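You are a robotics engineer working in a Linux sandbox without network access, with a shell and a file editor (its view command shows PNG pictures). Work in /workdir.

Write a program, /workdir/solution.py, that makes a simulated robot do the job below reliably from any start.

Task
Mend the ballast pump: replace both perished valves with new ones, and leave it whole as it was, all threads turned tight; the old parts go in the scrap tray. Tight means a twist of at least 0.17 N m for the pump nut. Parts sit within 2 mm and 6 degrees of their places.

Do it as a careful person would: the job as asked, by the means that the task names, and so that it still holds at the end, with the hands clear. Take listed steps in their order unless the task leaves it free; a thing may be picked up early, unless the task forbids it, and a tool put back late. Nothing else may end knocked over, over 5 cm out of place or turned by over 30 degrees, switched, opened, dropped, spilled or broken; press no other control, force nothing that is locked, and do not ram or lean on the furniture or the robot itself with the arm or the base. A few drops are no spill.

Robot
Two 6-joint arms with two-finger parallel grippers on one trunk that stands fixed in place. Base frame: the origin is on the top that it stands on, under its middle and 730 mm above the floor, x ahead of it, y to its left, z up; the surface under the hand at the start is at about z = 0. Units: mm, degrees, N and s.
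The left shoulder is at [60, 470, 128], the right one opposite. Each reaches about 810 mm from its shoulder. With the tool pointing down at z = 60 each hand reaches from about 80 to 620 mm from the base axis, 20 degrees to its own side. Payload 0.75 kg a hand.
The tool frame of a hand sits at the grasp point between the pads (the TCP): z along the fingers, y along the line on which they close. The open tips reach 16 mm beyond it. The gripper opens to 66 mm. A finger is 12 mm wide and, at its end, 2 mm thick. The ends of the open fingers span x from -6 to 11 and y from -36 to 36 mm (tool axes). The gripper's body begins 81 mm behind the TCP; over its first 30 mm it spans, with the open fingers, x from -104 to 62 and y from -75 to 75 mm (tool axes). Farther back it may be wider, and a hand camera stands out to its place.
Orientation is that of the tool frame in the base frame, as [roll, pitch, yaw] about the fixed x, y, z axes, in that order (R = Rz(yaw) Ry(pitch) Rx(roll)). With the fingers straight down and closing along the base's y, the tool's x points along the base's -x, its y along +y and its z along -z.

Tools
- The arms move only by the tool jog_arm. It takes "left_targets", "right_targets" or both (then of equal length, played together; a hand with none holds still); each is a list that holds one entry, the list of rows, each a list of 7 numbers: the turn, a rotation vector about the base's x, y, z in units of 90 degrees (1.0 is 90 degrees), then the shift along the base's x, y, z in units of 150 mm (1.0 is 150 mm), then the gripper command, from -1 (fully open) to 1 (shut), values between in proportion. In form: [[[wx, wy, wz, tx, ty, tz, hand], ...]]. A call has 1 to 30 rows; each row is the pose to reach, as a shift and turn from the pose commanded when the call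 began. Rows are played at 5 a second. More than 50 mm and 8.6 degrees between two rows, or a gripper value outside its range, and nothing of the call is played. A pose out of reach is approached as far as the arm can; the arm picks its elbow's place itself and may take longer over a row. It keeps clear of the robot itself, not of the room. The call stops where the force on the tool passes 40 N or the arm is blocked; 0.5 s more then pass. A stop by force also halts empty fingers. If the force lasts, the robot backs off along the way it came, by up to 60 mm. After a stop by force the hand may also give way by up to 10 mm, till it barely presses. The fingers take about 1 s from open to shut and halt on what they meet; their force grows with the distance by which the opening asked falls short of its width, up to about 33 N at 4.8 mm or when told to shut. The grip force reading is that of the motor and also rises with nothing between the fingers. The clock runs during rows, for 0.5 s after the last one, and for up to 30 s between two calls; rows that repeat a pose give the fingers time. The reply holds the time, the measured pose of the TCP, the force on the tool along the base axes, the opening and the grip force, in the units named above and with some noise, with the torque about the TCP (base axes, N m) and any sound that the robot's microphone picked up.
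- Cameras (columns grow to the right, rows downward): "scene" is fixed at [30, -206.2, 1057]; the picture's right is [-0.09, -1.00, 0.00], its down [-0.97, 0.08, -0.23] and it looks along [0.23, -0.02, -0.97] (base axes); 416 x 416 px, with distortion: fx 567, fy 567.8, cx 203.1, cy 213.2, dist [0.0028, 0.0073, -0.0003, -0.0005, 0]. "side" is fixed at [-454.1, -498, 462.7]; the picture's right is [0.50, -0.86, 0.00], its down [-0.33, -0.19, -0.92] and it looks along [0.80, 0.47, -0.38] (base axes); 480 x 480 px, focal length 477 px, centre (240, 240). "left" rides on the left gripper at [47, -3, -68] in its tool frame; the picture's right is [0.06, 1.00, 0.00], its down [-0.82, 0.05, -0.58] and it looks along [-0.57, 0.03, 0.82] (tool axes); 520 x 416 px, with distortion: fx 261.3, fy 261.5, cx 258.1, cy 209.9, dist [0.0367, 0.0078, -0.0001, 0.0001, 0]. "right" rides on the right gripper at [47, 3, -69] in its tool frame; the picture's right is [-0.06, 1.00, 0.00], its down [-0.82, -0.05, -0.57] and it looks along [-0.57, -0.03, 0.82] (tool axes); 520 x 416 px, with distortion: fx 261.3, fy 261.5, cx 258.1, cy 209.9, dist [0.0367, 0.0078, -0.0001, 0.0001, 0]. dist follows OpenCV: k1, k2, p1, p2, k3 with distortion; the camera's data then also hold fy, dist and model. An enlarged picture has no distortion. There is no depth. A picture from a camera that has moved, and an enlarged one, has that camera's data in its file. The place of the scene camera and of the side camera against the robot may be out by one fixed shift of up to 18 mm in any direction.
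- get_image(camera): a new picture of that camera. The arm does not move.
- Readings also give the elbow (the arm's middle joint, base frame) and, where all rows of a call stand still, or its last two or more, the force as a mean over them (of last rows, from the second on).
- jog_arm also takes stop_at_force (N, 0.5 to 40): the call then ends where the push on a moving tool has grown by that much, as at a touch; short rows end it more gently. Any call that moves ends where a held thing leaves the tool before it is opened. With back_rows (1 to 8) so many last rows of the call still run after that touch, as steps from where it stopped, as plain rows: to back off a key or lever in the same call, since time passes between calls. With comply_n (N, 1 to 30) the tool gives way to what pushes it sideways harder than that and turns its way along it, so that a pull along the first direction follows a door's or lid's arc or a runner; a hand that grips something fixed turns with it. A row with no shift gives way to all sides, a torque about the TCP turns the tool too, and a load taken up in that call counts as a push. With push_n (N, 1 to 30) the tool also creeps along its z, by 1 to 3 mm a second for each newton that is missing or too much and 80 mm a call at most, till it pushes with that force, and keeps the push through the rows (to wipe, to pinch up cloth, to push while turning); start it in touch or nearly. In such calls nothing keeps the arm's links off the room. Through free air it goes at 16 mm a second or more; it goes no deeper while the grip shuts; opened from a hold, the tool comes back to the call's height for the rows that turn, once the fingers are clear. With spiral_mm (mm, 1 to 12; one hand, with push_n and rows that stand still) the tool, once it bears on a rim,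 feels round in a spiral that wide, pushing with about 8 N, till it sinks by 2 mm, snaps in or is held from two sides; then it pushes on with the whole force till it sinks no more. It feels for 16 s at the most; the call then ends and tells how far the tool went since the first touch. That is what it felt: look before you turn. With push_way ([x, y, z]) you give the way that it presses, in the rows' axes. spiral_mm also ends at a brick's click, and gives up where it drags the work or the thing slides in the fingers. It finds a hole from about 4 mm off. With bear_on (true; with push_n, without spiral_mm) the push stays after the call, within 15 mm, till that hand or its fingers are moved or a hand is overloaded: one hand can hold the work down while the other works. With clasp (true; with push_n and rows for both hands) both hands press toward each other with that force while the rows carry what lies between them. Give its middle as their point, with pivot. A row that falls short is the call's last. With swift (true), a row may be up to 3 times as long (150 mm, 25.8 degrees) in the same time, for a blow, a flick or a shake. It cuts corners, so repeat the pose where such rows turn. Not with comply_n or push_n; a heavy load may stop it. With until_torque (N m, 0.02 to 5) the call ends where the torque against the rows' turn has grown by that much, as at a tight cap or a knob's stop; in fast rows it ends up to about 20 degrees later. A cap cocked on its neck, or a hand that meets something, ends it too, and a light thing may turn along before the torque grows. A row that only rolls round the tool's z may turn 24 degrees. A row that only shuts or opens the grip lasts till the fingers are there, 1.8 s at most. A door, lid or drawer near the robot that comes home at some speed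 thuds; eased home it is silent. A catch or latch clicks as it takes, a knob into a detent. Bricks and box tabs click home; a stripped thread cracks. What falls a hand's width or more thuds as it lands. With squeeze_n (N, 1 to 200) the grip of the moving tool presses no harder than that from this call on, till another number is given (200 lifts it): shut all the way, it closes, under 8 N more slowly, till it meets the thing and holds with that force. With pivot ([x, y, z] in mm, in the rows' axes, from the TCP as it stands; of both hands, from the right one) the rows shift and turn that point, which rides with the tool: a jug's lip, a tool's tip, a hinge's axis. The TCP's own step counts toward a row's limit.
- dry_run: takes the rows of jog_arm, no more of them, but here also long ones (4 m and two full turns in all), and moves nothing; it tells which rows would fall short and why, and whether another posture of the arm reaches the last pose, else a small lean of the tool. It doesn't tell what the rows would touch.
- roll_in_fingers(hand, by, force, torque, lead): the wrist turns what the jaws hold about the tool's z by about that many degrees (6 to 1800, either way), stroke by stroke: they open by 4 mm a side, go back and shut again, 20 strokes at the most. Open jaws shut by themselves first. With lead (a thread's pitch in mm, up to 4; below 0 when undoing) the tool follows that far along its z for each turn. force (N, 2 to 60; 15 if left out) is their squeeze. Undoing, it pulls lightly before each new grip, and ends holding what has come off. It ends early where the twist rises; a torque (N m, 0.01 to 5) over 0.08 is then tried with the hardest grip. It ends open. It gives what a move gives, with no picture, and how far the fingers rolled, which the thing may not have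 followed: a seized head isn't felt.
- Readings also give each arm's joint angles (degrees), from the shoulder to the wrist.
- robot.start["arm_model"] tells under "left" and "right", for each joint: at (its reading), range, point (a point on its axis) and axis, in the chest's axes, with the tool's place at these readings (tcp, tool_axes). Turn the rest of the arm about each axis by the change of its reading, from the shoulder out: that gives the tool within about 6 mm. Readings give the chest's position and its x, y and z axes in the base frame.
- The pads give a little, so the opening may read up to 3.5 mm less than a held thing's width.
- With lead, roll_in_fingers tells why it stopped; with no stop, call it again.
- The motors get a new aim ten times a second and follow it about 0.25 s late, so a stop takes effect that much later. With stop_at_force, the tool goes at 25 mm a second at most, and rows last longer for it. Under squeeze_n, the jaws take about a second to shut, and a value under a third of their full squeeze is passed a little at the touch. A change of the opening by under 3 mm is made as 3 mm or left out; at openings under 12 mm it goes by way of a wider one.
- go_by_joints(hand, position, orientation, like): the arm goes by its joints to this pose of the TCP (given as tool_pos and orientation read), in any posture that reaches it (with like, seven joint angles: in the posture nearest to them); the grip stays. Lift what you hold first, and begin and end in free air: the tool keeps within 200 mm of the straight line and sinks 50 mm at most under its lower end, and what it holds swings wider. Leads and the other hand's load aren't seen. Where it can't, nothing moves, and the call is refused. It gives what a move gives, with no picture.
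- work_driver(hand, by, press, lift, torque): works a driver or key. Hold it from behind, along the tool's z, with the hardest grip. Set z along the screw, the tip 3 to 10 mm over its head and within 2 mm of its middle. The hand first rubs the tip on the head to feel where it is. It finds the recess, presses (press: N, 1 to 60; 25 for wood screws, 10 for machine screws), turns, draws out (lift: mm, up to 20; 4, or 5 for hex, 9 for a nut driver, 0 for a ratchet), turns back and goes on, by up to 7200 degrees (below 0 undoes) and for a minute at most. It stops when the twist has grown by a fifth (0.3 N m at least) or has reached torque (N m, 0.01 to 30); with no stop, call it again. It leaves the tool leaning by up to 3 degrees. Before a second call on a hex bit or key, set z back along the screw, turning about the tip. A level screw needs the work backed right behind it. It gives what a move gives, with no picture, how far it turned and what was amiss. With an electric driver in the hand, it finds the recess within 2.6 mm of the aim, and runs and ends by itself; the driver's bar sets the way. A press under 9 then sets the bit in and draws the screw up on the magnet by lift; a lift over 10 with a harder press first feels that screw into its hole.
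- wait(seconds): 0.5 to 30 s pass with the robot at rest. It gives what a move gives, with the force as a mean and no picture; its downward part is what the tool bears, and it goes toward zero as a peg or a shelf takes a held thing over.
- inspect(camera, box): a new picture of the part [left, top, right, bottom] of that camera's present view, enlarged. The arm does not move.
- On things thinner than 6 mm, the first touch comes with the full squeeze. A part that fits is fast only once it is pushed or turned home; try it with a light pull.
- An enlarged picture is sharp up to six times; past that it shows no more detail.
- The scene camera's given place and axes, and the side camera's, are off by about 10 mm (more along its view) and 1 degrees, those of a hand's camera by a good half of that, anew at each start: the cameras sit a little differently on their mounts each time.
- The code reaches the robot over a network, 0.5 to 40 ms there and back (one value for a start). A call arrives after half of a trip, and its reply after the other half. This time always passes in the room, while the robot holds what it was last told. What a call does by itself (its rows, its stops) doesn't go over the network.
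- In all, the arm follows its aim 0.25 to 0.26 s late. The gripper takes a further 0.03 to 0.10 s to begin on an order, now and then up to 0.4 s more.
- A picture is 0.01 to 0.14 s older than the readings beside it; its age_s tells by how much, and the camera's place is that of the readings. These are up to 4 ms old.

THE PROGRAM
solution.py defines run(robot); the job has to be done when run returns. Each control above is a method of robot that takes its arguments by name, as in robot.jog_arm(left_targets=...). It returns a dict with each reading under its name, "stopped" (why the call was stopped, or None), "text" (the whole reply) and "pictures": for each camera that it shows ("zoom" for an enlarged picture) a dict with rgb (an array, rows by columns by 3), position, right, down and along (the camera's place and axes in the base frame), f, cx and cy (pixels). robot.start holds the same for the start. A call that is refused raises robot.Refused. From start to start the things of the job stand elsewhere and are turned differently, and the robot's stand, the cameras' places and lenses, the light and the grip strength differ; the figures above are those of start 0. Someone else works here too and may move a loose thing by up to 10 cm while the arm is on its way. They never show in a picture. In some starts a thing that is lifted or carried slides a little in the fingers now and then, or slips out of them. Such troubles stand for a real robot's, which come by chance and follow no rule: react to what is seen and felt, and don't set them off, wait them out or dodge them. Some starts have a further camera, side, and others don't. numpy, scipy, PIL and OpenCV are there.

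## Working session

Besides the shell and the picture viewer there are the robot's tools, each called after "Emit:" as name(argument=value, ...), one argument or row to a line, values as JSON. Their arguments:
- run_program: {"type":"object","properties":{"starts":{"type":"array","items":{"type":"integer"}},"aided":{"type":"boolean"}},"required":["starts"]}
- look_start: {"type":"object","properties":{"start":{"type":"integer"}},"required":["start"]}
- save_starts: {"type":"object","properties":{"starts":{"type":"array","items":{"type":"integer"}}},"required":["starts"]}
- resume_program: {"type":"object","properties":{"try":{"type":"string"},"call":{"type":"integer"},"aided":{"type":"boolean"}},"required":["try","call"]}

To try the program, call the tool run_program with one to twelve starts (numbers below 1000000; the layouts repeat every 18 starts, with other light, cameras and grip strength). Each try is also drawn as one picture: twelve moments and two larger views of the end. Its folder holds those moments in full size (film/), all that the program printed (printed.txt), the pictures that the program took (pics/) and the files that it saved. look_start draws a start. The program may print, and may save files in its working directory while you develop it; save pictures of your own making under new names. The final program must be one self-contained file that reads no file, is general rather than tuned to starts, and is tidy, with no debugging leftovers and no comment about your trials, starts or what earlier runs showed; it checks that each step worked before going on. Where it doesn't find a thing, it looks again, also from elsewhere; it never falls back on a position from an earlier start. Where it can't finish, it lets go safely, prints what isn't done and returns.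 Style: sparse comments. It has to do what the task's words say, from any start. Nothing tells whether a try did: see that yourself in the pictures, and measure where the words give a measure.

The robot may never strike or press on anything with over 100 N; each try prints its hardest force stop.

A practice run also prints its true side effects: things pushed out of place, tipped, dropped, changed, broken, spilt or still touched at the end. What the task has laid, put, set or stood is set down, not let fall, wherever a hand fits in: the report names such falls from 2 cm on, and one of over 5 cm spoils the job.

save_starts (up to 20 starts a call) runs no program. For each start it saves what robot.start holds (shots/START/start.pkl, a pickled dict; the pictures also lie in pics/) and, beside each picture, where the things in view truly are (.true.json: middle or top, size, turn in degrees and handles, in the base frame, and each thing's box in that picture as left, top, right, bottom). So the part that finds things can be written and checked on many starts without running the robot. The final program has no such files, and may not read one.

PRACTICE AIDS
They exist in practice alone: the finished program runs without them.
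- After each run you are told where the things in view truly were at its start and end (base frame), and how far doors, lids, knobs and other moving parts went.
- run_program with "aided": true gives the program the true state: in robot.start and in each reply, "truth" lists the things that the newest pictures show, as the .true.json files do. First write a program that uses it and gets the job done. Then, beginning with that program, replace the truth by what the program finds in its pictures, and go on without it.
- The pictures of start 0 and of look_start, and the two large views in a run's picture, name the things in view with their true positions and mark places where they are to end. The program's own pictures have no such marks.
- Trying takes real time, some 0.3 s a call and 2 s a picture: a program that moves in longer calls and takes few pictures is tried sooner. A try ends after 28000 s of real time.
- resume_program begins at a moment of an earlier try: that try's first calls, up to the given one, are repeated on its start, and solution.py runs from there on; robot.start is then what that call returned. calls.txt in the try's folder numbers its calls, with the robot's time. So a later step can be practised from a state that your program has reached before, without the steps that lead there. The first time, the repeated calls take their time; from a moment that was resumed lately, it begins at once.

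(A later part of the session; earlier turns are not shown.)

```bash
cd /workdir && cat dev/wrap.py dev/stats.py dev/lg.sh dev/x3.py dev/edit.py dev/replay.py dev/pics.py; ls runs/026_start8 | head -40
```

```text
# ======================================================================= dev wrapper
import pickle, time, sys, traceback, os
np.set_printoptions(precision=2, suppress=True, linewidth=220)
S6=np.array([1,1,1,DEG,DEG,DEG])
_out=open(globals().get('LOGNAME','log.txt'),'w')
def say(*a): print(*a,file=_out,flush=True)
def fm(v,n=1): return '['+' '.join(f'{x:.{n}f}' for x in np.ravel(v))+']'
def pf(T): return fm(T[:3,3])+' t'+fm(T[:2,2]/DEG)+' y%.1f'%(yaw_of(T)/DEG)
_J=[None]; _depth=[0]
class Proxy:
    def __init__(s,robot): s.r=robot; s.start=robot.start; s.Refused=robot.Refused; s.n=0; s.truth=None; s.f=None if type(robot).__name__=='Replay' else open('calls.pkl','wb'); s.keep(('start',{},robot.start))
    def keep(s,c):
        if s.f is None: return
        r=dict(c[2]); r['pictures']={k:{**v,'rgb':cv2.imencode('.png',np.asarray(v['rgb'],np.uint8))[1]} for k,v in r.get('pictures',{}).items()}
        pickle.dump((c[0],c[1],r),s.f); s.f.flush()
    def __getattr__(s,name):
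        def f(**k):
            r=getattr(s.r,name)(**k); s.n+=1; s.keep((name,k,r)); s.truth=r.get('truth') or s.truth
            t=r.get('text','')
            for l in t.split('\n'):
                if any(w in l.lower() for w in('sound','click','thud','crack','heard','short','reach')): say('   !!',l[:200])
            return r
        return f
def _truth(name):
    j=_J[0]; return [(t['centre'],t['yaw'],t['tilt']) for t in (j.robot.truth or []) if name in t['name'] and 'centre' in t and 'gearbox' not in t['name']]
_jog=Arm.jog
def _logjog(s,aims,**o):
    r=_jog(s,aims,**o); j=_J[0]
    if j is not None and s is j.arm:
        P=inverse(j.pump); want=s.chain(aims[-1]+s.sag+s.offsets)[0]
        say('  '*_depth[0]+f'#{j.robot.n} {s.reply.get("time")}s',pf(P@s.pose),'j6 %.1f/%.1f'%(s.q[5]/DEG,aims[-1][5]/DEG),'F',fm(s.force),'T %.2f'%s.twist,'w',s.width,s.squeeze,o or '',r or '')
    return r
Arm.jog=_logjog
_fit=Fit.__init__
_quiet=[0]
def _logfit(s,picture,shape,guess,slack,others=(),reach=8):
    _fit(s,picture,shape,guess,slack,others,reach); j=_J[0]
    if _quiet[0] and 'LOUD' not in globals(): return
    say('  '*_depth[0]+f'fit #{j.robot.n if j else 0} {shape[0].paint} share %.2f n %d'%(s.share,s.count),'d',fm(six(inverse(guess)@s.pose)/S6),'at',pf(s.pose))
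    if 'ONFIT' in globals(): ONFIT(s,picture,shape,others)
Fit.__init__=_logfit
def _traced(name,f):
    def g(s,*a,**k):
        say('  '*_depth[0]+'>',name,*[x.name for x in a if isinstance(x,Part)]); _depth[0]+=1; t=time.process_time()
        try:
            r=f(s,*a,**k)
            for x in a:
                if isinstance(x,Part) and x.on: say('  '*_depth[0]+'=',name,x.name,x.stance,x.on,pf(x.at),r if isinstance(r,(bool,np.bool_,float)) else '','cpu %.1f'%(time.process_time()-t),_truth(x.name) if name in('locate','let_go','check_hold','spot_in','stroke','examine') else '')
            return r
        except Trouble as e: say('  '*_depth[0]+'TROUBLE in',name,e); raise
        finally: _depth[0]-=1
    return g
for _n,_f in list(vars(Job).items()):
    if callable(_f) and _n[0]!='_' and _n not in('steps','where','assembly','loose','placed','holds','turned','nut_grasp','persist','refresh','measure','solids','go','rise','over','overview','wound_back','travel','pump_views','all_on','clear_heights','was_bare','sighted','guesses'): setattr(Job,_n,_traced(_n,_f))
_ex=Job.examine
def _exa(s,part,place):
    _quiet[0]+=1; t=time.process_time()
    try: r=_ex(s,part,place)
    finally: _quiet[0]-=1
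    say('EXAM #%d'%s.robot.n,part.name,'near',fm(place[:3,3],0),'->',(part.stance,part.on,pf(s.where(part)@pose(part.shape[0].at[:3,3]))) if r else None,_truth(part.name),'cpu %.0f'%(time.process_time()-t)); return r
Job.examine=_exa
_ch=Job.check_hold
def _chk(s,part):
    g=part.gripped; r=_ch(s,part)
    if part.gripped is not g: say('SLID',part.name,'#%d'%s.robot.n,fm(six(part.gripped@inverse(g))/S6),fm(part.gripped[:3,3]-g[:3,3]))
    return r
Job.check_hold=_chk
_ti=Job.tighten
def _tig(s,nut):
    T=[]; j=s.arm.jog
    def jj(*a,**k): r=j(*a,**k); T.append(s.arm.twist*(s.arm.opening==0)); return r
    s.arm.jog=jj
    try: _ti(s,nut)
    finally: del s.arm.jog; say('TIGHT %.2f/%d'%(np.convolve(T,np.ones(3)/3).max(),np.count_nonzero(T)))
Job.tighten=_tig
class _P(pickle.Pickler):
    def persistent_id(s,o):
        if isinstance(o,Proxy): return 'robot'
        if isinstance(o,type) and globals().get(o.__name__) is o and o.__name__!='Rotation': return 'c'+o.__name__
        for n in('PLATE','HEAD','BAR','NUT','TRAY'):
            if o is globals()[n]: return 'c'+n
def load_job(path,robot):
    class U(pickle.Unpickler):
        def persistent_load(s,i): return robot if i=='robot' else globals()[i[1:]]
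    return U(open(path,'rb')).load()
def run(robot):
    robot=Proxy(robot); first=0; res=globals().get('RESUME'); status='ok'
    if res:
        job,n=load_job(f'/workdir/runs/{res[0]}/step{res[1]}.pkl',robot); first=res[1]; robot.n=n
    else: job=Job(robot)
    _J[0]=job
    try:
        for k,(text,step,args) in enumerate(job.steps()):
            if k<first: continue
            if k>=globals().get('LAST',99): break
            if robot.f: _P(open(f'step{k}.pkl','wb')).dump((job,robot.n))
            say(f'==== STEP {k} at call {robot.n}: {text}')
            job.persist(step,args)
            if k==0: say('mount',pf(job.eye.mount),'offsets',fm(job.arm.offsets/DEG,2),'pump',pf(job.pump))
        if robot.f: _P(open(f'step{k if k>=globals().get("LAST",99) else k+1}.pkl','wb')).dump((job,robot.n))
        if 'EXTRA' in globals(): EXTRA(job)
    except Exception as e:
        status=f'step {k} {type(e).__name__}: {e}'; say(traceback.format_exc())
        if type(robot.r).__name__=='Replay': raise
        job.eye.look(); robot.get_image(camera='scene')
    say('END',status); print('END',status)
"""per-run summary: tries per mount, troubles, slides"""
import sys,re,glob
for run in sorted(sum([glob.glob(f'/workdir/runs/{a}*') for a in sys.argv[1:]],[])):
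    L=open(run+'/log.txt').read().split('\n'); out=[]; step=None; inm=False; tries=0; last=None; ev=[]; bills=0; strokes=0; Fmax=0
    for l in L:
        s=l.strip()
        if s.startswith('==== STEP'): step=int(s.split()[2])
        if s.startswith('> mount'): inm=True; tries=0
        if inm and s.startswith('> lower'): tries+=1
        if inm and s.startswith('> take'): pass
        if s.startswith('= take'): tries=0
        if s.startswith('= mount') or s.startswith('TROUBLE in mount'): inm=False; out.append(f"{step}:{tries}")
        if s.startswith('TROUBLE'):
            m=s.split(' ',3)[3]
            if m!=last: ev.append(f'[{step}] {m}')
            last=m
        elif s.startswith('#'):
            last=None
            f=re.search(r'F \[(.*?)\]',s); Fmax=max(Fmax,abs(float(f.group(1).split()[2])))
            if 'stopped' in s and 'torque' not in s.split('stopped')[1]: ev.append(f'[{step}] '+s.split()[0]+' '+s.split('stopped')[1][-45:])
        if s.startswith('!!'): ev.append(f'[{step}] '+s[:90])
        if s.startswith('= locate') and 'False' in s: ev.append(f'[{step}] moved {s[9:70]}')
        if s.startswith('= bill_turn'): bills+=1
        if s.startswith('SLID') or s.startswith('EXAM'): ev.append(f'[{step}] '+s)
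        if s.startswith('TIGHT'): out.append(s[6:])
    print(run.split('/')[-1],L[-2][:80],'| tries',' '.join(out),'| bills',bills,'Fz',Fmax)
    for e in ev: print('     ',e)
#!/bin/bash
# lg.sh RUN FIRSTSTEP [LASTSTEP]
awk -v a=$2 -v b=${3:-$2} '/^==== STEP/{k=$3} k>=a&&k<=b' /workdir/runs/$1/log.txt | sed 's/^ *//' | cut -c1-${W:-170}
# practice only: let parts go during the lift
import random
_done=set(); _take0=Job.take; _rng=random.Random()
def _take(s,part):
    key=(id(part),part.spot is None)
    if part.on=='hand' or key in _done or not globals().get('DROP',lambda s,p:True)(s,part): return _take0(s,part)
    _done.add(key); go=s.go; z0=[None]; H=_rng.uniform(*globals().get('DROPH',(25,42))); fell=[False]; origin=part.on
    def drop():
        fell[0]=True; s.arm.grip(s.arm.width+4); s.arm.grip(0); s.robot.wait(seconds=1.5); s.eye.look()
        say('SLID dropped',part.name,'from',origin,'%.0f'%(s.arm.pose[2,3]-z0[0]),_truth(part.name))
    def go2(*t,**o):
        if part.on=='hand' and z0[0] is None: z0[0]=s.arm.pose[2,3]
        go(*t,**o)
        if part.on=='hand' and not fell[0] and s.arm.pose[2,3]-z0[0]>H-5: drop()
    s.go=go2
    try: _take0(s,part)
    finally: del s.go
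    if not fell[0]: go(shifted(s.arm.pose,z=z0[0]+H-s.arm.pose[2,3]),step=12); drop(); raise Trouble('dropped')
Job.take=_take
import re
class Src:
    def __init__(s,p): s.p='/workdir/'+p; s.s=open(s.p).read()
    def sub(s,a,b): assert s.s.count(a)==1,(s.p,a,s.s.count(a)); s.s=s.s.replace(a,b); return s
    def fn(s,name,new):
        ind='    ' if f'\n    def {name}(' in s.s else ''
        a=s.s.index(f'\n{ind}def {name}(')+1
        m=re.search(r'\n\n(    def |    # |    @|\n\S)' if ind else r'\n\n\n',s.s[a:]); b=a+m.start() if m else len(s.s)-1
        s.s=s.s[:a]+new.strip('\n')+s.s[b:] if new else s.s[:a]+s.s[b+(2 if ind else 3):]; return s
    def save(s): open(s.p,'w').write(s.s)
"""python3 dev/replay.py RUN [step] [last] : run the current source on a logged try"""
import sys; sys.path.insert(0,'/workdir/dev')
from common import *
import cv2
def load_calls(run):
    f=open(f'/workdir/runs/{run}/calls.pkl','rb'); C=[]
    while True:
        try: C.append(pickle.load(f))
        except EOFError: return C
def decoded(r): return {**r,'pictures':{k:{**v,'rgb':cv2.imdecode(v['rgb'],1)} for k,v in r['pictures'].items()}}
class Done(BaseException): pass
class Replay:
    replay=True
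    class Refused(Exception): pass
    def __init__(s,run,k=0): s.C=load_calls(run); s.k=k; s.start=decoded(s.C[0][2])
    def __getattr__(s,name):
        def f(**kw):
            while True:
                s.k+=1
                if s.k>=len(s.C): raise Done('log ended')
                if s.C[s.k][0]==name: return decoded(s.C[s.k][2])
                if name=='jog_arm': s.k-=1; j=s.k; 
                if name=='jog_arm':
                    while s.C[j][0]!='jog_arm' and j>0: j-=1
                    return decoded(s.C[j][2])
        return f
def overlay(g,picture,fit,shape,path,scale=2):
    im=np.clip(picture.soft,0,255).astype(np.uint8); im=cv2.resize(im,None,fx=scale,fy=scale,interpolation=cv2.INTER_CUBIC)
    if hasattr(fit,'good') and len(fit.good)==len(fit.trace.points):
        for p,ok in zip(picture.pixels(g['carry'](fit.pose,fit.trace.points)),fit.good): cv2.circle(im,tuple(int(v) for v in p*scale),1,(0,255,0) if ok else (255,0,0),-1)
    cv2.putText(im,'%s %.2f %d'%(shape[0].paint,fit.share,fit.count),(5,40),0,0.8,(255,255,0),2)
    Image.fromarray(im).save(path)
def setup(g):
    g['LOGNAME']='/tmp/replay.txt'; load_src(g); exec(compile(open('/workdir/dev/wrap.py').read(),'/workdir/dev/wrap.py','exec'),g)
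def job_at(g,run,step):
    R=Replay(run); P=g['Proxy'](R); job,n=g['load_job'](f'/workdir/runs/{run}/step{step}.pkl',P)
    first=min(int(f[4:-4]) for f in os.listdir(f'/workdir/runs/{run}') if f.startswith('step'))
    R.base=g['load_job'](f'/workdir/runs/{run}/step{first}.pkl',P)[1]; R.k=n-R.base; P.n=n; g['_J'][0]=job
    return job,R
if __name__=='__main__':
    g=globals(); setup(g); run_=sys.argv[1]; step=int(sys.argv[2]) if len(sys.argv)>2 else 0; last=int(sys.argv[3]) if len(sys.argv)>3 else step+1
    os.system('rm -rf /tmp/fits; mkdir -p /tmp/fits'); cnt=[0]
    job,R=job_at(g,run_,step)
    def ONFIT(f,p,shape,others): cnt[0]+=1; overlay(g,p,f,shape,f'/tmp/fits/{R.k+R.base:04d}_{cnt[0]:03d}.png')
    try:
        for k,(text,fn,args) in enumerate(job.steps()):
            if step<=k<last: say('==== STEP',k,text); fn(*args)
    except (Done,Trouble) as e: print('END',e)
"""registered pictures of a logged run"""
import sys,re; sys.path.insert(0,'/workdir/dev')
from replay import *
def pictures(g,run,steps=None):
    """yield call, step, job (as at the step's start), picture, truth"""
    d=f'/workdir/runs/{run}'; ks=sorted(int(f[4:-4]) for f in os.listdir(d) if f.startswith('step'))
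    R=Replay(run); P=g['Proxy'](R); jobs={k:g['load_job'](f'{d}/step{k}.pkl',P) for k in ks}; base=jobs[ks[0]][1]
    for i,k in enumerate(ks):
        if k==0 or (steps is not None and k not in steps): continue
        job,n=jobs[k]; end=jobs[ks[i+1]][1] if i+1<len(ks) else base+len(R.C)-1
        last=None
        for c in range(n-base+1,end-base+1):
            name,kw,r=R.C[c]
            if name in('jog_arm','wait'): last=r
            elif name=='get_image' and kw['camera']=='right':
                if last is not None: job.arm.read(last); last=None
                p=g['Picture'](decoded(r)['pictures']['right']); p.q,p.width=job.arm.q,job.arm.width
                yield c+base,k,job,job.eye.register(p),r.get('truth') or []
calls.pkl
calls.txt
film
film.png
log.txt
pics
printed.txt
solution.py
step0.pkl
step1.pkl
step10.pkl
step11.pkl
step12.pkl
step13.pkl
step14.pkl
step15.pkl
step16.pkl
step17.pkl
step2.pkl
step3.pkl
step4.pkl
step5.pkl
step6.pkl
step7.pkl
step8.pkl
step9.pkl
```

```bash
cd /workdir && dev/lg.sh 026_start8 11 | head -150
```

```text
==== STEP 11 at call 546: put back the pump head
> put_back pump head
> mount pump head
> take pump head
> reach_for pump head
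> best_grasp pump head
= best_grasp pump head upright bench [133.2 -231.1 -0.8] t[0.0 0.0] y30.0  cpu 0.1 
#547 805.1s [-0.6 2.5 155.0] t[0.0 -0.3] y-89.9 j6 -20.0/-20.0 F [-0.1 1.1 -3.9] T 0.02 w 57.2 0.1  
#548 807.2s [-74.6 -131.0 163.6] t[0.2 1.0] y-61.0 j6 -44.7/-44.6 F [2.7 5.9 0.8] T 0.01 w 57.2 0.0  
#549 809.1s [-80.6 -134.5 94.9] t[-0.6 -1.4] y-60.2 j6 -44.5/-44.3 F [1.8 -0.7 3.1] T 0.03 w 57.2 0.0  
> locate pump head
fit #550 white share 0.98 n 124 d [-0.0 0.6 -0.7 0.1 0.0 -0.0] at [132.9 -230.5 -0.7] t[0.1 -0.1] y30.0
> spot_in pump head
fit #550 white share 0.71 n 70 d [-0.1 -1.1 -0.8 0.0 0.0 -0.0] at [139.1 -241.2 -0.8] t[0.0 -0.0] y30.0
= spot_in pump head upright bench [132.9 -230.5 -0.7] t[0.0 0.0] y30.0 False cpu 0.3 [([137.0, -238.0, 11.0], -61.0, 0)]
= locate pump head upright bench [132.9 -230.5 -0.7] t[0.0 0.0] y30.0 True cpu 0.6 [([137.0, -238.0, 11.0], -61.0, 0)]
#551 811.0s [-78.8 -131.3 49.7] t[-0.2 -0.0] y-60.8 j6 -44.2/-44.2 F [-0.3 1.5 2.8] T 0.03 w 57.2 0.1  
#552 812.1s [-77.4 -131.5 54.2] t[-0.2 0.1] y-60.7 j6 -44.6/-44.6 F [-0.6 0.4 -5.3] T 0.01 w 57.2 0.0  
> locate pump head
fit #553 white share 0.02 n 2 d [0.9 0.0 -0.0 -0.0 0.0 -1.6] at [133.7 -230.1 -0.0] t[0.0 0.0] y28.4
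> spot_in pump head
fit #553 white share 0.25 n 17 d [-2.4 0.1 -1.0 -0.1 0.1 -6.6] at [136.2 -294.0 -1.0] t[0.0 0.1] y33.4
= spot_in pump head upright bench [132.9 -230.5 -0.7] t[0.0 0.0] y30.0 False cpu 0.3 [([150.0, -319.0, 11.0], -57.0, 0)]
#554 816.4s [-74.6 -127.6 240.3] t[-0.2 0.1] y-60.8 j6 -44.6/-44.6 F [0.0 1.1 -4.6] T 0.01 w 57.2 0.1  
> spot_in pump head
fit #555 white share 1.00 n 15 d [-2.4 0.0 0.0 -0.0 -0.0 -4.5] at [379.2 -92.0 0.0] t[0.0 -0.0] y-174.5
fit #555 white share 0.40 n 16 d [-0.6 0.3 -0.4 -0.0 0.1 3.5] at [139.1 -299.3 -0.4] t[0.1 0.1] y33.5
= spot_in pump head upright bench [379.2 -92.0 0.0] t[0.0 -0.0] y-174.5 True cpu 0.6 [([150.0, -319.0, 11.0], -57.0, 0)]
= locate pump head upright bench [379.2 -92.0 0.0] t[0.0 -0.0] y-174.5 False cpu 1.0 [([150.0, -319.0, 11.0], -57.0, 0)]
> best_grasp pump head
TROUBLE in best_grasp the hand finds no room at the pump head
TROUBLE in reach_for the hand finds no room at the pump head
TROUBLE in take the hand finds no room at the pump head
TROUBLE in mount the hand finds no room at the pump head
TROUBLE in put_back the hand finds no room at the pump head
> recover
#556 818.3s [-74.2 -127.5 240.7] t[-0.1 0.3] y-60.9 j6 -44.7/-44.6 F [-1.1 -4.0 -1.9] T -0.01 w 57.2 0.0  
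> examine pump head
> look_round pump head
#557 823.8s [128.2 12.9 166.1] t[-0.6 -1.0] y164.5 j6 71.5/71.7 F [-4.8 -7.4 -3.1] T 0.03 w 66.0 0.0  
#559 825.0s [128.7 13.6 188.6] t[-0.6 -0.9] y164.1 j6 71.8/71.7 F [-6.1 -8.7 -3.4] T 0.05 w 66.0 0.0  
#560 828.4s [150.7 -34.5 208.3] t[-0.7 -0.6] y-120.8 j6 -9.2/-9.3 F [6.8 7.0 2.7] T -0.03 w 66.0 0.1  
#562 831.7s [204.4 -29.1 239.9] t[0.0 -0.1] y-45.7 j6 -88.5/-88.7 F [-9.0 -8.5 -6.7] T -0.03 w 66.0 0.1  
#564 835.0s [199.2 11.8 237.5] t[-0.4 -0.2] y29.5 j6 -160.0/-160.1 F [2.1 3.4 2.8] T -0.08 w 66.0 0.0  
= look_round pump head upright bench [379.2 -92.0 0.0] t[0.0 -0.0] y-174.5  cpu 1.0 
= examine pump head upright bench [379.2 -92.0 0.0] t[0.0 -0.0] y-174.5 False cpu 3.2 [([150.0, -319.0, 11.0], -57.0, 0)]
EXAM #565 pump head near [379 -92 0] -> None [([150.0, -319.0, 11.0], -57.0, 0)] cpu 3
> hunt pump head
#566 838.5s [190.9 4.2 251.2] t[-0.6 -0.2] y29.8 j6 -160.2/-160.1 F [8.8 9.0 4.1] T -0.00 w 66.0 0.0  
#567 844.3s [161.3 -167.0 250.5] t[0.2 0.2] y-146.4 j6 1.5/2.0 F [5.7 5.0 3.5] T 0.00 w 66.0 0.1  
#568 846.2s [154.1 -199.1 251.3] t[0.5 0.1] y179.4 j6 32.0/32.1 F [3.8 2.5 0.4] T 0.02 w 66.0 0.0  
#570 848.2s [51.8 -196.1 255.3] t[0.2 -0.0] y179.5 j6 43.4/44.0 F [5.3 3.0 2.6] T 0.06 w 66.0 0.1  
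#572 850.7s [-69.1 -190.2 250.5] t[-0.3 0.1] y179.1 j6 68.3/68.5 F [3.4 5.1 3.6] T 0.03 w 66.0 0.1  
#574 853.4s [-192.1 -111.2 248.4] t[-0.0 -1.4] y179.5 j6 101.3/100.8 F [1.7 -5.0 -4.0] T 0.01 w 66.0 0.1  
#576 856.4s [-63.7 28.1 250.9] t[-0.6 -0.2] y179.2 j6 80.2/79.9 F [-2.9 -7.3 -4.2] T -0.05 w 66.0 0.0  
#578 859.5s [55.6 24.6 248.2] t[-0.4 -0.2] y179.3 j6 65.0/65.0 F [-5.6 -8.2 -4.3] T 0.00 w 66.0 0.1  
#580 861.7s [162.1 26.2 249.4] t[0.1 -0.4] y179.3 j6 54.4/54.1 F [-8.8 -11.8 -5.9] T -0.01 w 66.0 0.0  
> examine pump head
> look_round pump head
#582 866.2s [-104.3 -207.8 201.5] t[0.1 1.5] y164.2 j6 91.5/91.9 F [2.1 3.8 1.4] T -0.01 w 66.0 0.1  
#584 867.5s [-105.6 -205.5 211.6] t[-0.3 0.2] y164.4 j6 92.0/91.9 F [0.5 -3.7 -3.3] T 0.00 w 66.0 0.0  
#585 872.2s [-85.4 -257.4 217.8] t[0.1 0.9] y-121.2 j6 2.9/2.5 F [0.6 4.4 2.6] T -0.04 w 66.0 0.1  
#587 876.3s [-28.2 -250.9 210.5] t[-0.9 -1.1] y-45.6 j6 -87.7/-87.6 F [-3.1 -0.9 -0.4] T -0.03 w 66.0 0.1  
#588 877.6s [-31.1 -251.2 194.5] t[0.1 0.2] y-45.2 j6 -87.7/-87.0 F [4.1 2.3 3.0] T 0.04 w 66.0 0.1  
#590 880.9s [-23.3 -195.0 188.9] t[-0.7 -0.8] y29.0 j6 -153.0/-153.1 F [-2.1 -3.9 -2.4] T -0.02 w 66.0 0.0  
= look_round pump head upright bench [379.2 -92.0 0.0] t[0.0 -0.0] y-174.5  cpu 0.8 
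> enter pump head
= enter pump head upright bench [145.8 -310.6 0.0] t[0.0 0.0] y33.5  cpu 0.0 
= examine pump head upright bench [145.8 -310.6 0.0] t[0.0 0.0] y33.5 True cpu 11.4 [([150.0, -319.0, 11.0], -57.0, 0)]
EXAM #591 pump head near [148 -315 0] -> ('upright', 'bench', '[145.8 -310.6 11.0] t[0.0 0.0] y33.5') [([150.0, -319.0, 11.0], -57.0, 0)] cpu 11
= hunt pump head upright bench [145.8 -310.6 0.0] t[0.0 0.0] y33.5  cpu 16.2 
> put_back pump head
> mount pump head
> take pump head
> reach_for pump head
> best_grasp pump head
= best_grasp pump head upright bench [145.8 -310.6 0.0] t[0.0 0.0] y33.5  cpu 0.1 
#592 895.5s [-79.3 -194.3 194.2] t[-0.0 0.2] y-56.7 j6 -53.3/-53.1 F [2.3 1.8 -1.6] T 0.04 w 56.8 0.0  
#593 897.8s [-77.6 -192.9 97.9] t[-0.5 -0.9] y-57.7 j6 -52.7/-53.0 F [-0.7 0.1 2.8] T 0.05 w 56.8 0.0  
> locate pump head
fit #594 white share 1.00 n 90 d [0.8 -1.0 -0.7 -0.0 0.0 -0.2] at [147.0 -311.0 -0.7] t[-0.0 0.0] y33.2
> spot_in pump head
fit #594 white share 1.00 n 90 d [-1.5 1.3 -0.7 -0.0 0.0 0.0] at [147.0 -311.0 -0.7] t[-0.0 0.0] y33.2
= spot_in pump head upright bench [147.0 -311.0 -0.7] t[0.0 0.0] y33.2 False cpu 0.4 [([150.0, -319.0, 11.0], -57.0, 0)]
= locate pump head upright bench [147.0 -311.0 -0.7] t[0.0 0.0] y33.2 True cpu 0.6 [([150.0, -319.0, 11.0], -57.0, 0)]
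#595 899.7s [-77.6 -194.9 54.0] t[-0.1 0.0] y-57.1 j6 -53.6/-53.8 F [0.3 1.0 3.8] T 0.02 w 56.8 0.0  
#596 900.8s [-76.5 -192.7 50.3] t[-0.4 -0.5] y-57.4 j6 -53.4/-53.4 F [-2.7 -3.6 0.7] T 0.02 w 56.8 0.0  
> locate pump head
fit #597 white share 1.00 n 94 d [0.0 -0.3 -1.2 -0.0 0.0 -0.1] at [147.2 -311.2 -1.2] t[-0.0 0.0] y33.2
> spot_in pump head
fit #597 white share 1.00 n 94 d [0.0 -5.4 -1.2 -0.0 0.0 0.0] at [147.2 -311.2 -1.2] t[-0.0 0.0] y33.2
= spot_in pump head upright bench [147.2 -311.2 -1.2] t[0.0 0.0] y33.2 False cpu 0.4 [([150.0, -319.0, 11.0], -57.0, 0)]
= locate pump head upright bench [147.2 -311.2 -1.2] t[0.0 0.0] y33.2 True cpu 0.6 [([150.0, -319.0, 11.0], -57.0, 0)]
> descend
#598 902.6s [-76.2 -193.8 40.0] t[-0.1 0.3] y-57.7 j6 -53.4/-53.3 F [-0.5 0.7 3.1] T 0.02 w 56.8 0.1  
> lower
#599 903.9s [-76.8 -191.8 33.4] t[-0.2 -0.3] y-57.3 j6 -53.1/-53.3 F [-1.3 -0.3 8.4] T -0.02 w 57.2 0.4  
#600 905.2s [-76.0 -191.8 28.6] t[-0.5 0.0] y-57.2 j6 -54.2/-53.4 F [-3.2 -1.5 18.5] T 0.03 w 57.6 1.2  
TROUBLE in descend the fingers met something
TROUBLE in reach_for the fingers met something
TROUBLE in take the fingers met something
TROUBLE in mount the fingers met something
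TROUBLE in put_back the fingers met something
> recover
#601 906.3s [-76.1 -191.7 28.7] t[-0.4 -0.0] y-56.9 j6 -54.4/-54.2 F [-0.2 -2.6 8.7] T 0.08 w 57.2 1.2  
#602 909.2s [-75.4 -188.8 156.6] t[-0.4 0.3] y-56.8 j6 -54.2/-54.2 F [1.6 0.3 -4.2] T -0.02 w 56.8 0.0  
> examine pump head
> look_round pump head
#603 910.8s [-73.4 -187.2 193.1] t[-0.1 0.3] y-57.0 j6 -54.0/-54.2 F [0.4 1.1 -4.3] T -0.04 w 66.0 0.1  
#604 916.7s [-106.7 -202.0 175.5] t[-0.4 -0.8] y168.2 j6 88.9/88.7 F [0.8 -0.4 2.9] T 0.04 w 66.0 0.1  
#605 917.8s [-108.2 -201.7 156.1] t[-0.5 -1.0] y164.4 j6 93.3/92.3 F [0.5 -0.1 2.9] T 0.01 w 66.0 0.1  
#607 919.2s [-107.2 -202.1 195.0] t[-0.1 -0.1] y164.2 j6 93.2/92.3 F [1.5 1.1 -4.3] T 0.02 w 66.0 0.0  
#608 922.6s [-83.6 -253.9 214.6] t[-0.3 0.1] y-120.8 j6 2.6/2.6 F [1.0 3.9 3.7] T -0.06 w 66.0 0.1  
#610 926.0s [-30.7 -245.1 189.9] t[-1.1 -1.3] y-45.4 j6 -86.0/-86.2 F [1.0 0.2 3.1] T -0.04 w 66.0 0.1  
#612 929.3s [-21.7 -192.0 189.8] t[-0.4 -0.2] y29.2 j6 -153.2/-153.2 F [-2.5 -3.6 -2.6] T -0.02 w 66.0 0.1  
= look_round pump head upright bench [147.2 -311.2 -1.2] t[0.0 0.0] y33.2  cpu 1.1 
> enter pump head
= enter pump head upright bench [148.6 -307.9 0.0] t[0.0 0.0] y33.7  cpu 0.0 
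= examine pump head upright bench [148.6 -307.9 0.0] t[0.0 0.0] y33.7 True cpu 13.9 [([153.0, -316.0, 11.0], -57.0, 0)]
EXAM #613 pump head near [147 -311 -1] -> ('upright', 'bench', '[148.6 -307.9 11.0] t[0.0 0.0] y33.7') [([153.0, -316.0, 11.0], -57.0, 0)] cpu 14
> put_back pump head
> mount pump head
> take pump head
> reach_for pump head
> best_grasp pump head
= best_grasp pump head upright bench [148.6 -307.9 0.0] t[0.0 0.0] y33.7  cpu 0.1 
#614 946.2s [-75.4 -189.9 161.6] t[0.2 0.8] y-56.6 j6 -54.0/-53.7 F [2.7 3.4 0.5] T 0.02 w 56.8 0.0  
#615 948.1s [-75.1 -191.8 96.4] t[-0.8 -1.2] y-57.3 j6 -53.9/-53.6 F [-0.6 1.0 3.3] T 0.02 w 56.8 0.1  
> locate pump head
fit #616 white share 1.00 n 92 d [0.8 -0.4 -0.9 -0.0 0.0 -0.2] at [149.4 -307.8 -0.9] t[0.0 0.0] y33.5
> spot_in pump head
fit #616 white share 1.00 n 92 d [-1.5 2.7 -0.9 -0.0 0.0 0.0] at [149.4 -307.8 -0.9] t[-0.0 0.0] y33.5
= spot_in pump head upright bench [149.4 -307.8 -0.9] t[0.0 0.0] y33.5 False cpu 0.4 [([153.0, -316.0, 11.0], -57.0, 0)]
= locate pump head upright bench [149.4 -307.8 -0.9] t[0.0 0.0] y33.5 True cpu 0.7 [([153.0, -316.0, 11.0], -57.0, 0)]
#617 950.1s [-76.4 -190.4 52.2] t[-0.3 -0.0] y-56.9 j6 -53.8/-53.8 F [-0.8 -0.5 4.1] T 0.01 w 56.8 0.1  
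#618 951.2s [-74.9 -190.7 50.5] t[-0.2 -0.4] y-57.2 j6 -53.6/-53.9 F [-1.4 -3.4 0.2] T -0.01 w 56.8 0.1  
> locate pump head
fit #619 white share 1.00 n 94 d [0.0 -0.6 -0.9 0.0 0.0 0.0] at [149.8 -308.3 -0.9] t[0.0 0.0] y33.5
> spot_in pump head
fit #619 white share 1.00 n 94 d [-1.7 2.3 -0.9 0.0 0.0 -0.0] at [149.8 -308.3 -0.9] t[0.0 0.0] y33.5
= spot_in pump head upright bench [149.8 -308.3 -0.9] t[0.0 0.0] y33.5 False cpu 0.4 [([153.0, -316.0, 11.0], -57.0, 0)]
= locate pump head upright bench [149.8 -308.3 -0.9] t[0.0 0.0] y33.5 True cpu 0.7 [([153.0, -316.0, 11.0], -57.0, 0)]
> descend
#620 953.0s [-74.4 -189.9 41.1] t[-0.2 -0.2] y-57.3 j6 -53.6/-54.4 F [0.0 -0.1 3.0] T -0.02 w 56.8 0.0  
> lower
#621 954.3s [-74.0 -190.2 34.0] t[-0.2 -0.2] y-57.1 j6 -54.0/-54.9 F [-2.3 -0.6 11.2] T 0.02 w 57.6 1.7  
TROUBLE in descend the fingers met something
TROUBLE in reach_for the fingers met something
TROUBLE in take the fingers met something
TROUBLE in mount the fingers met something
```

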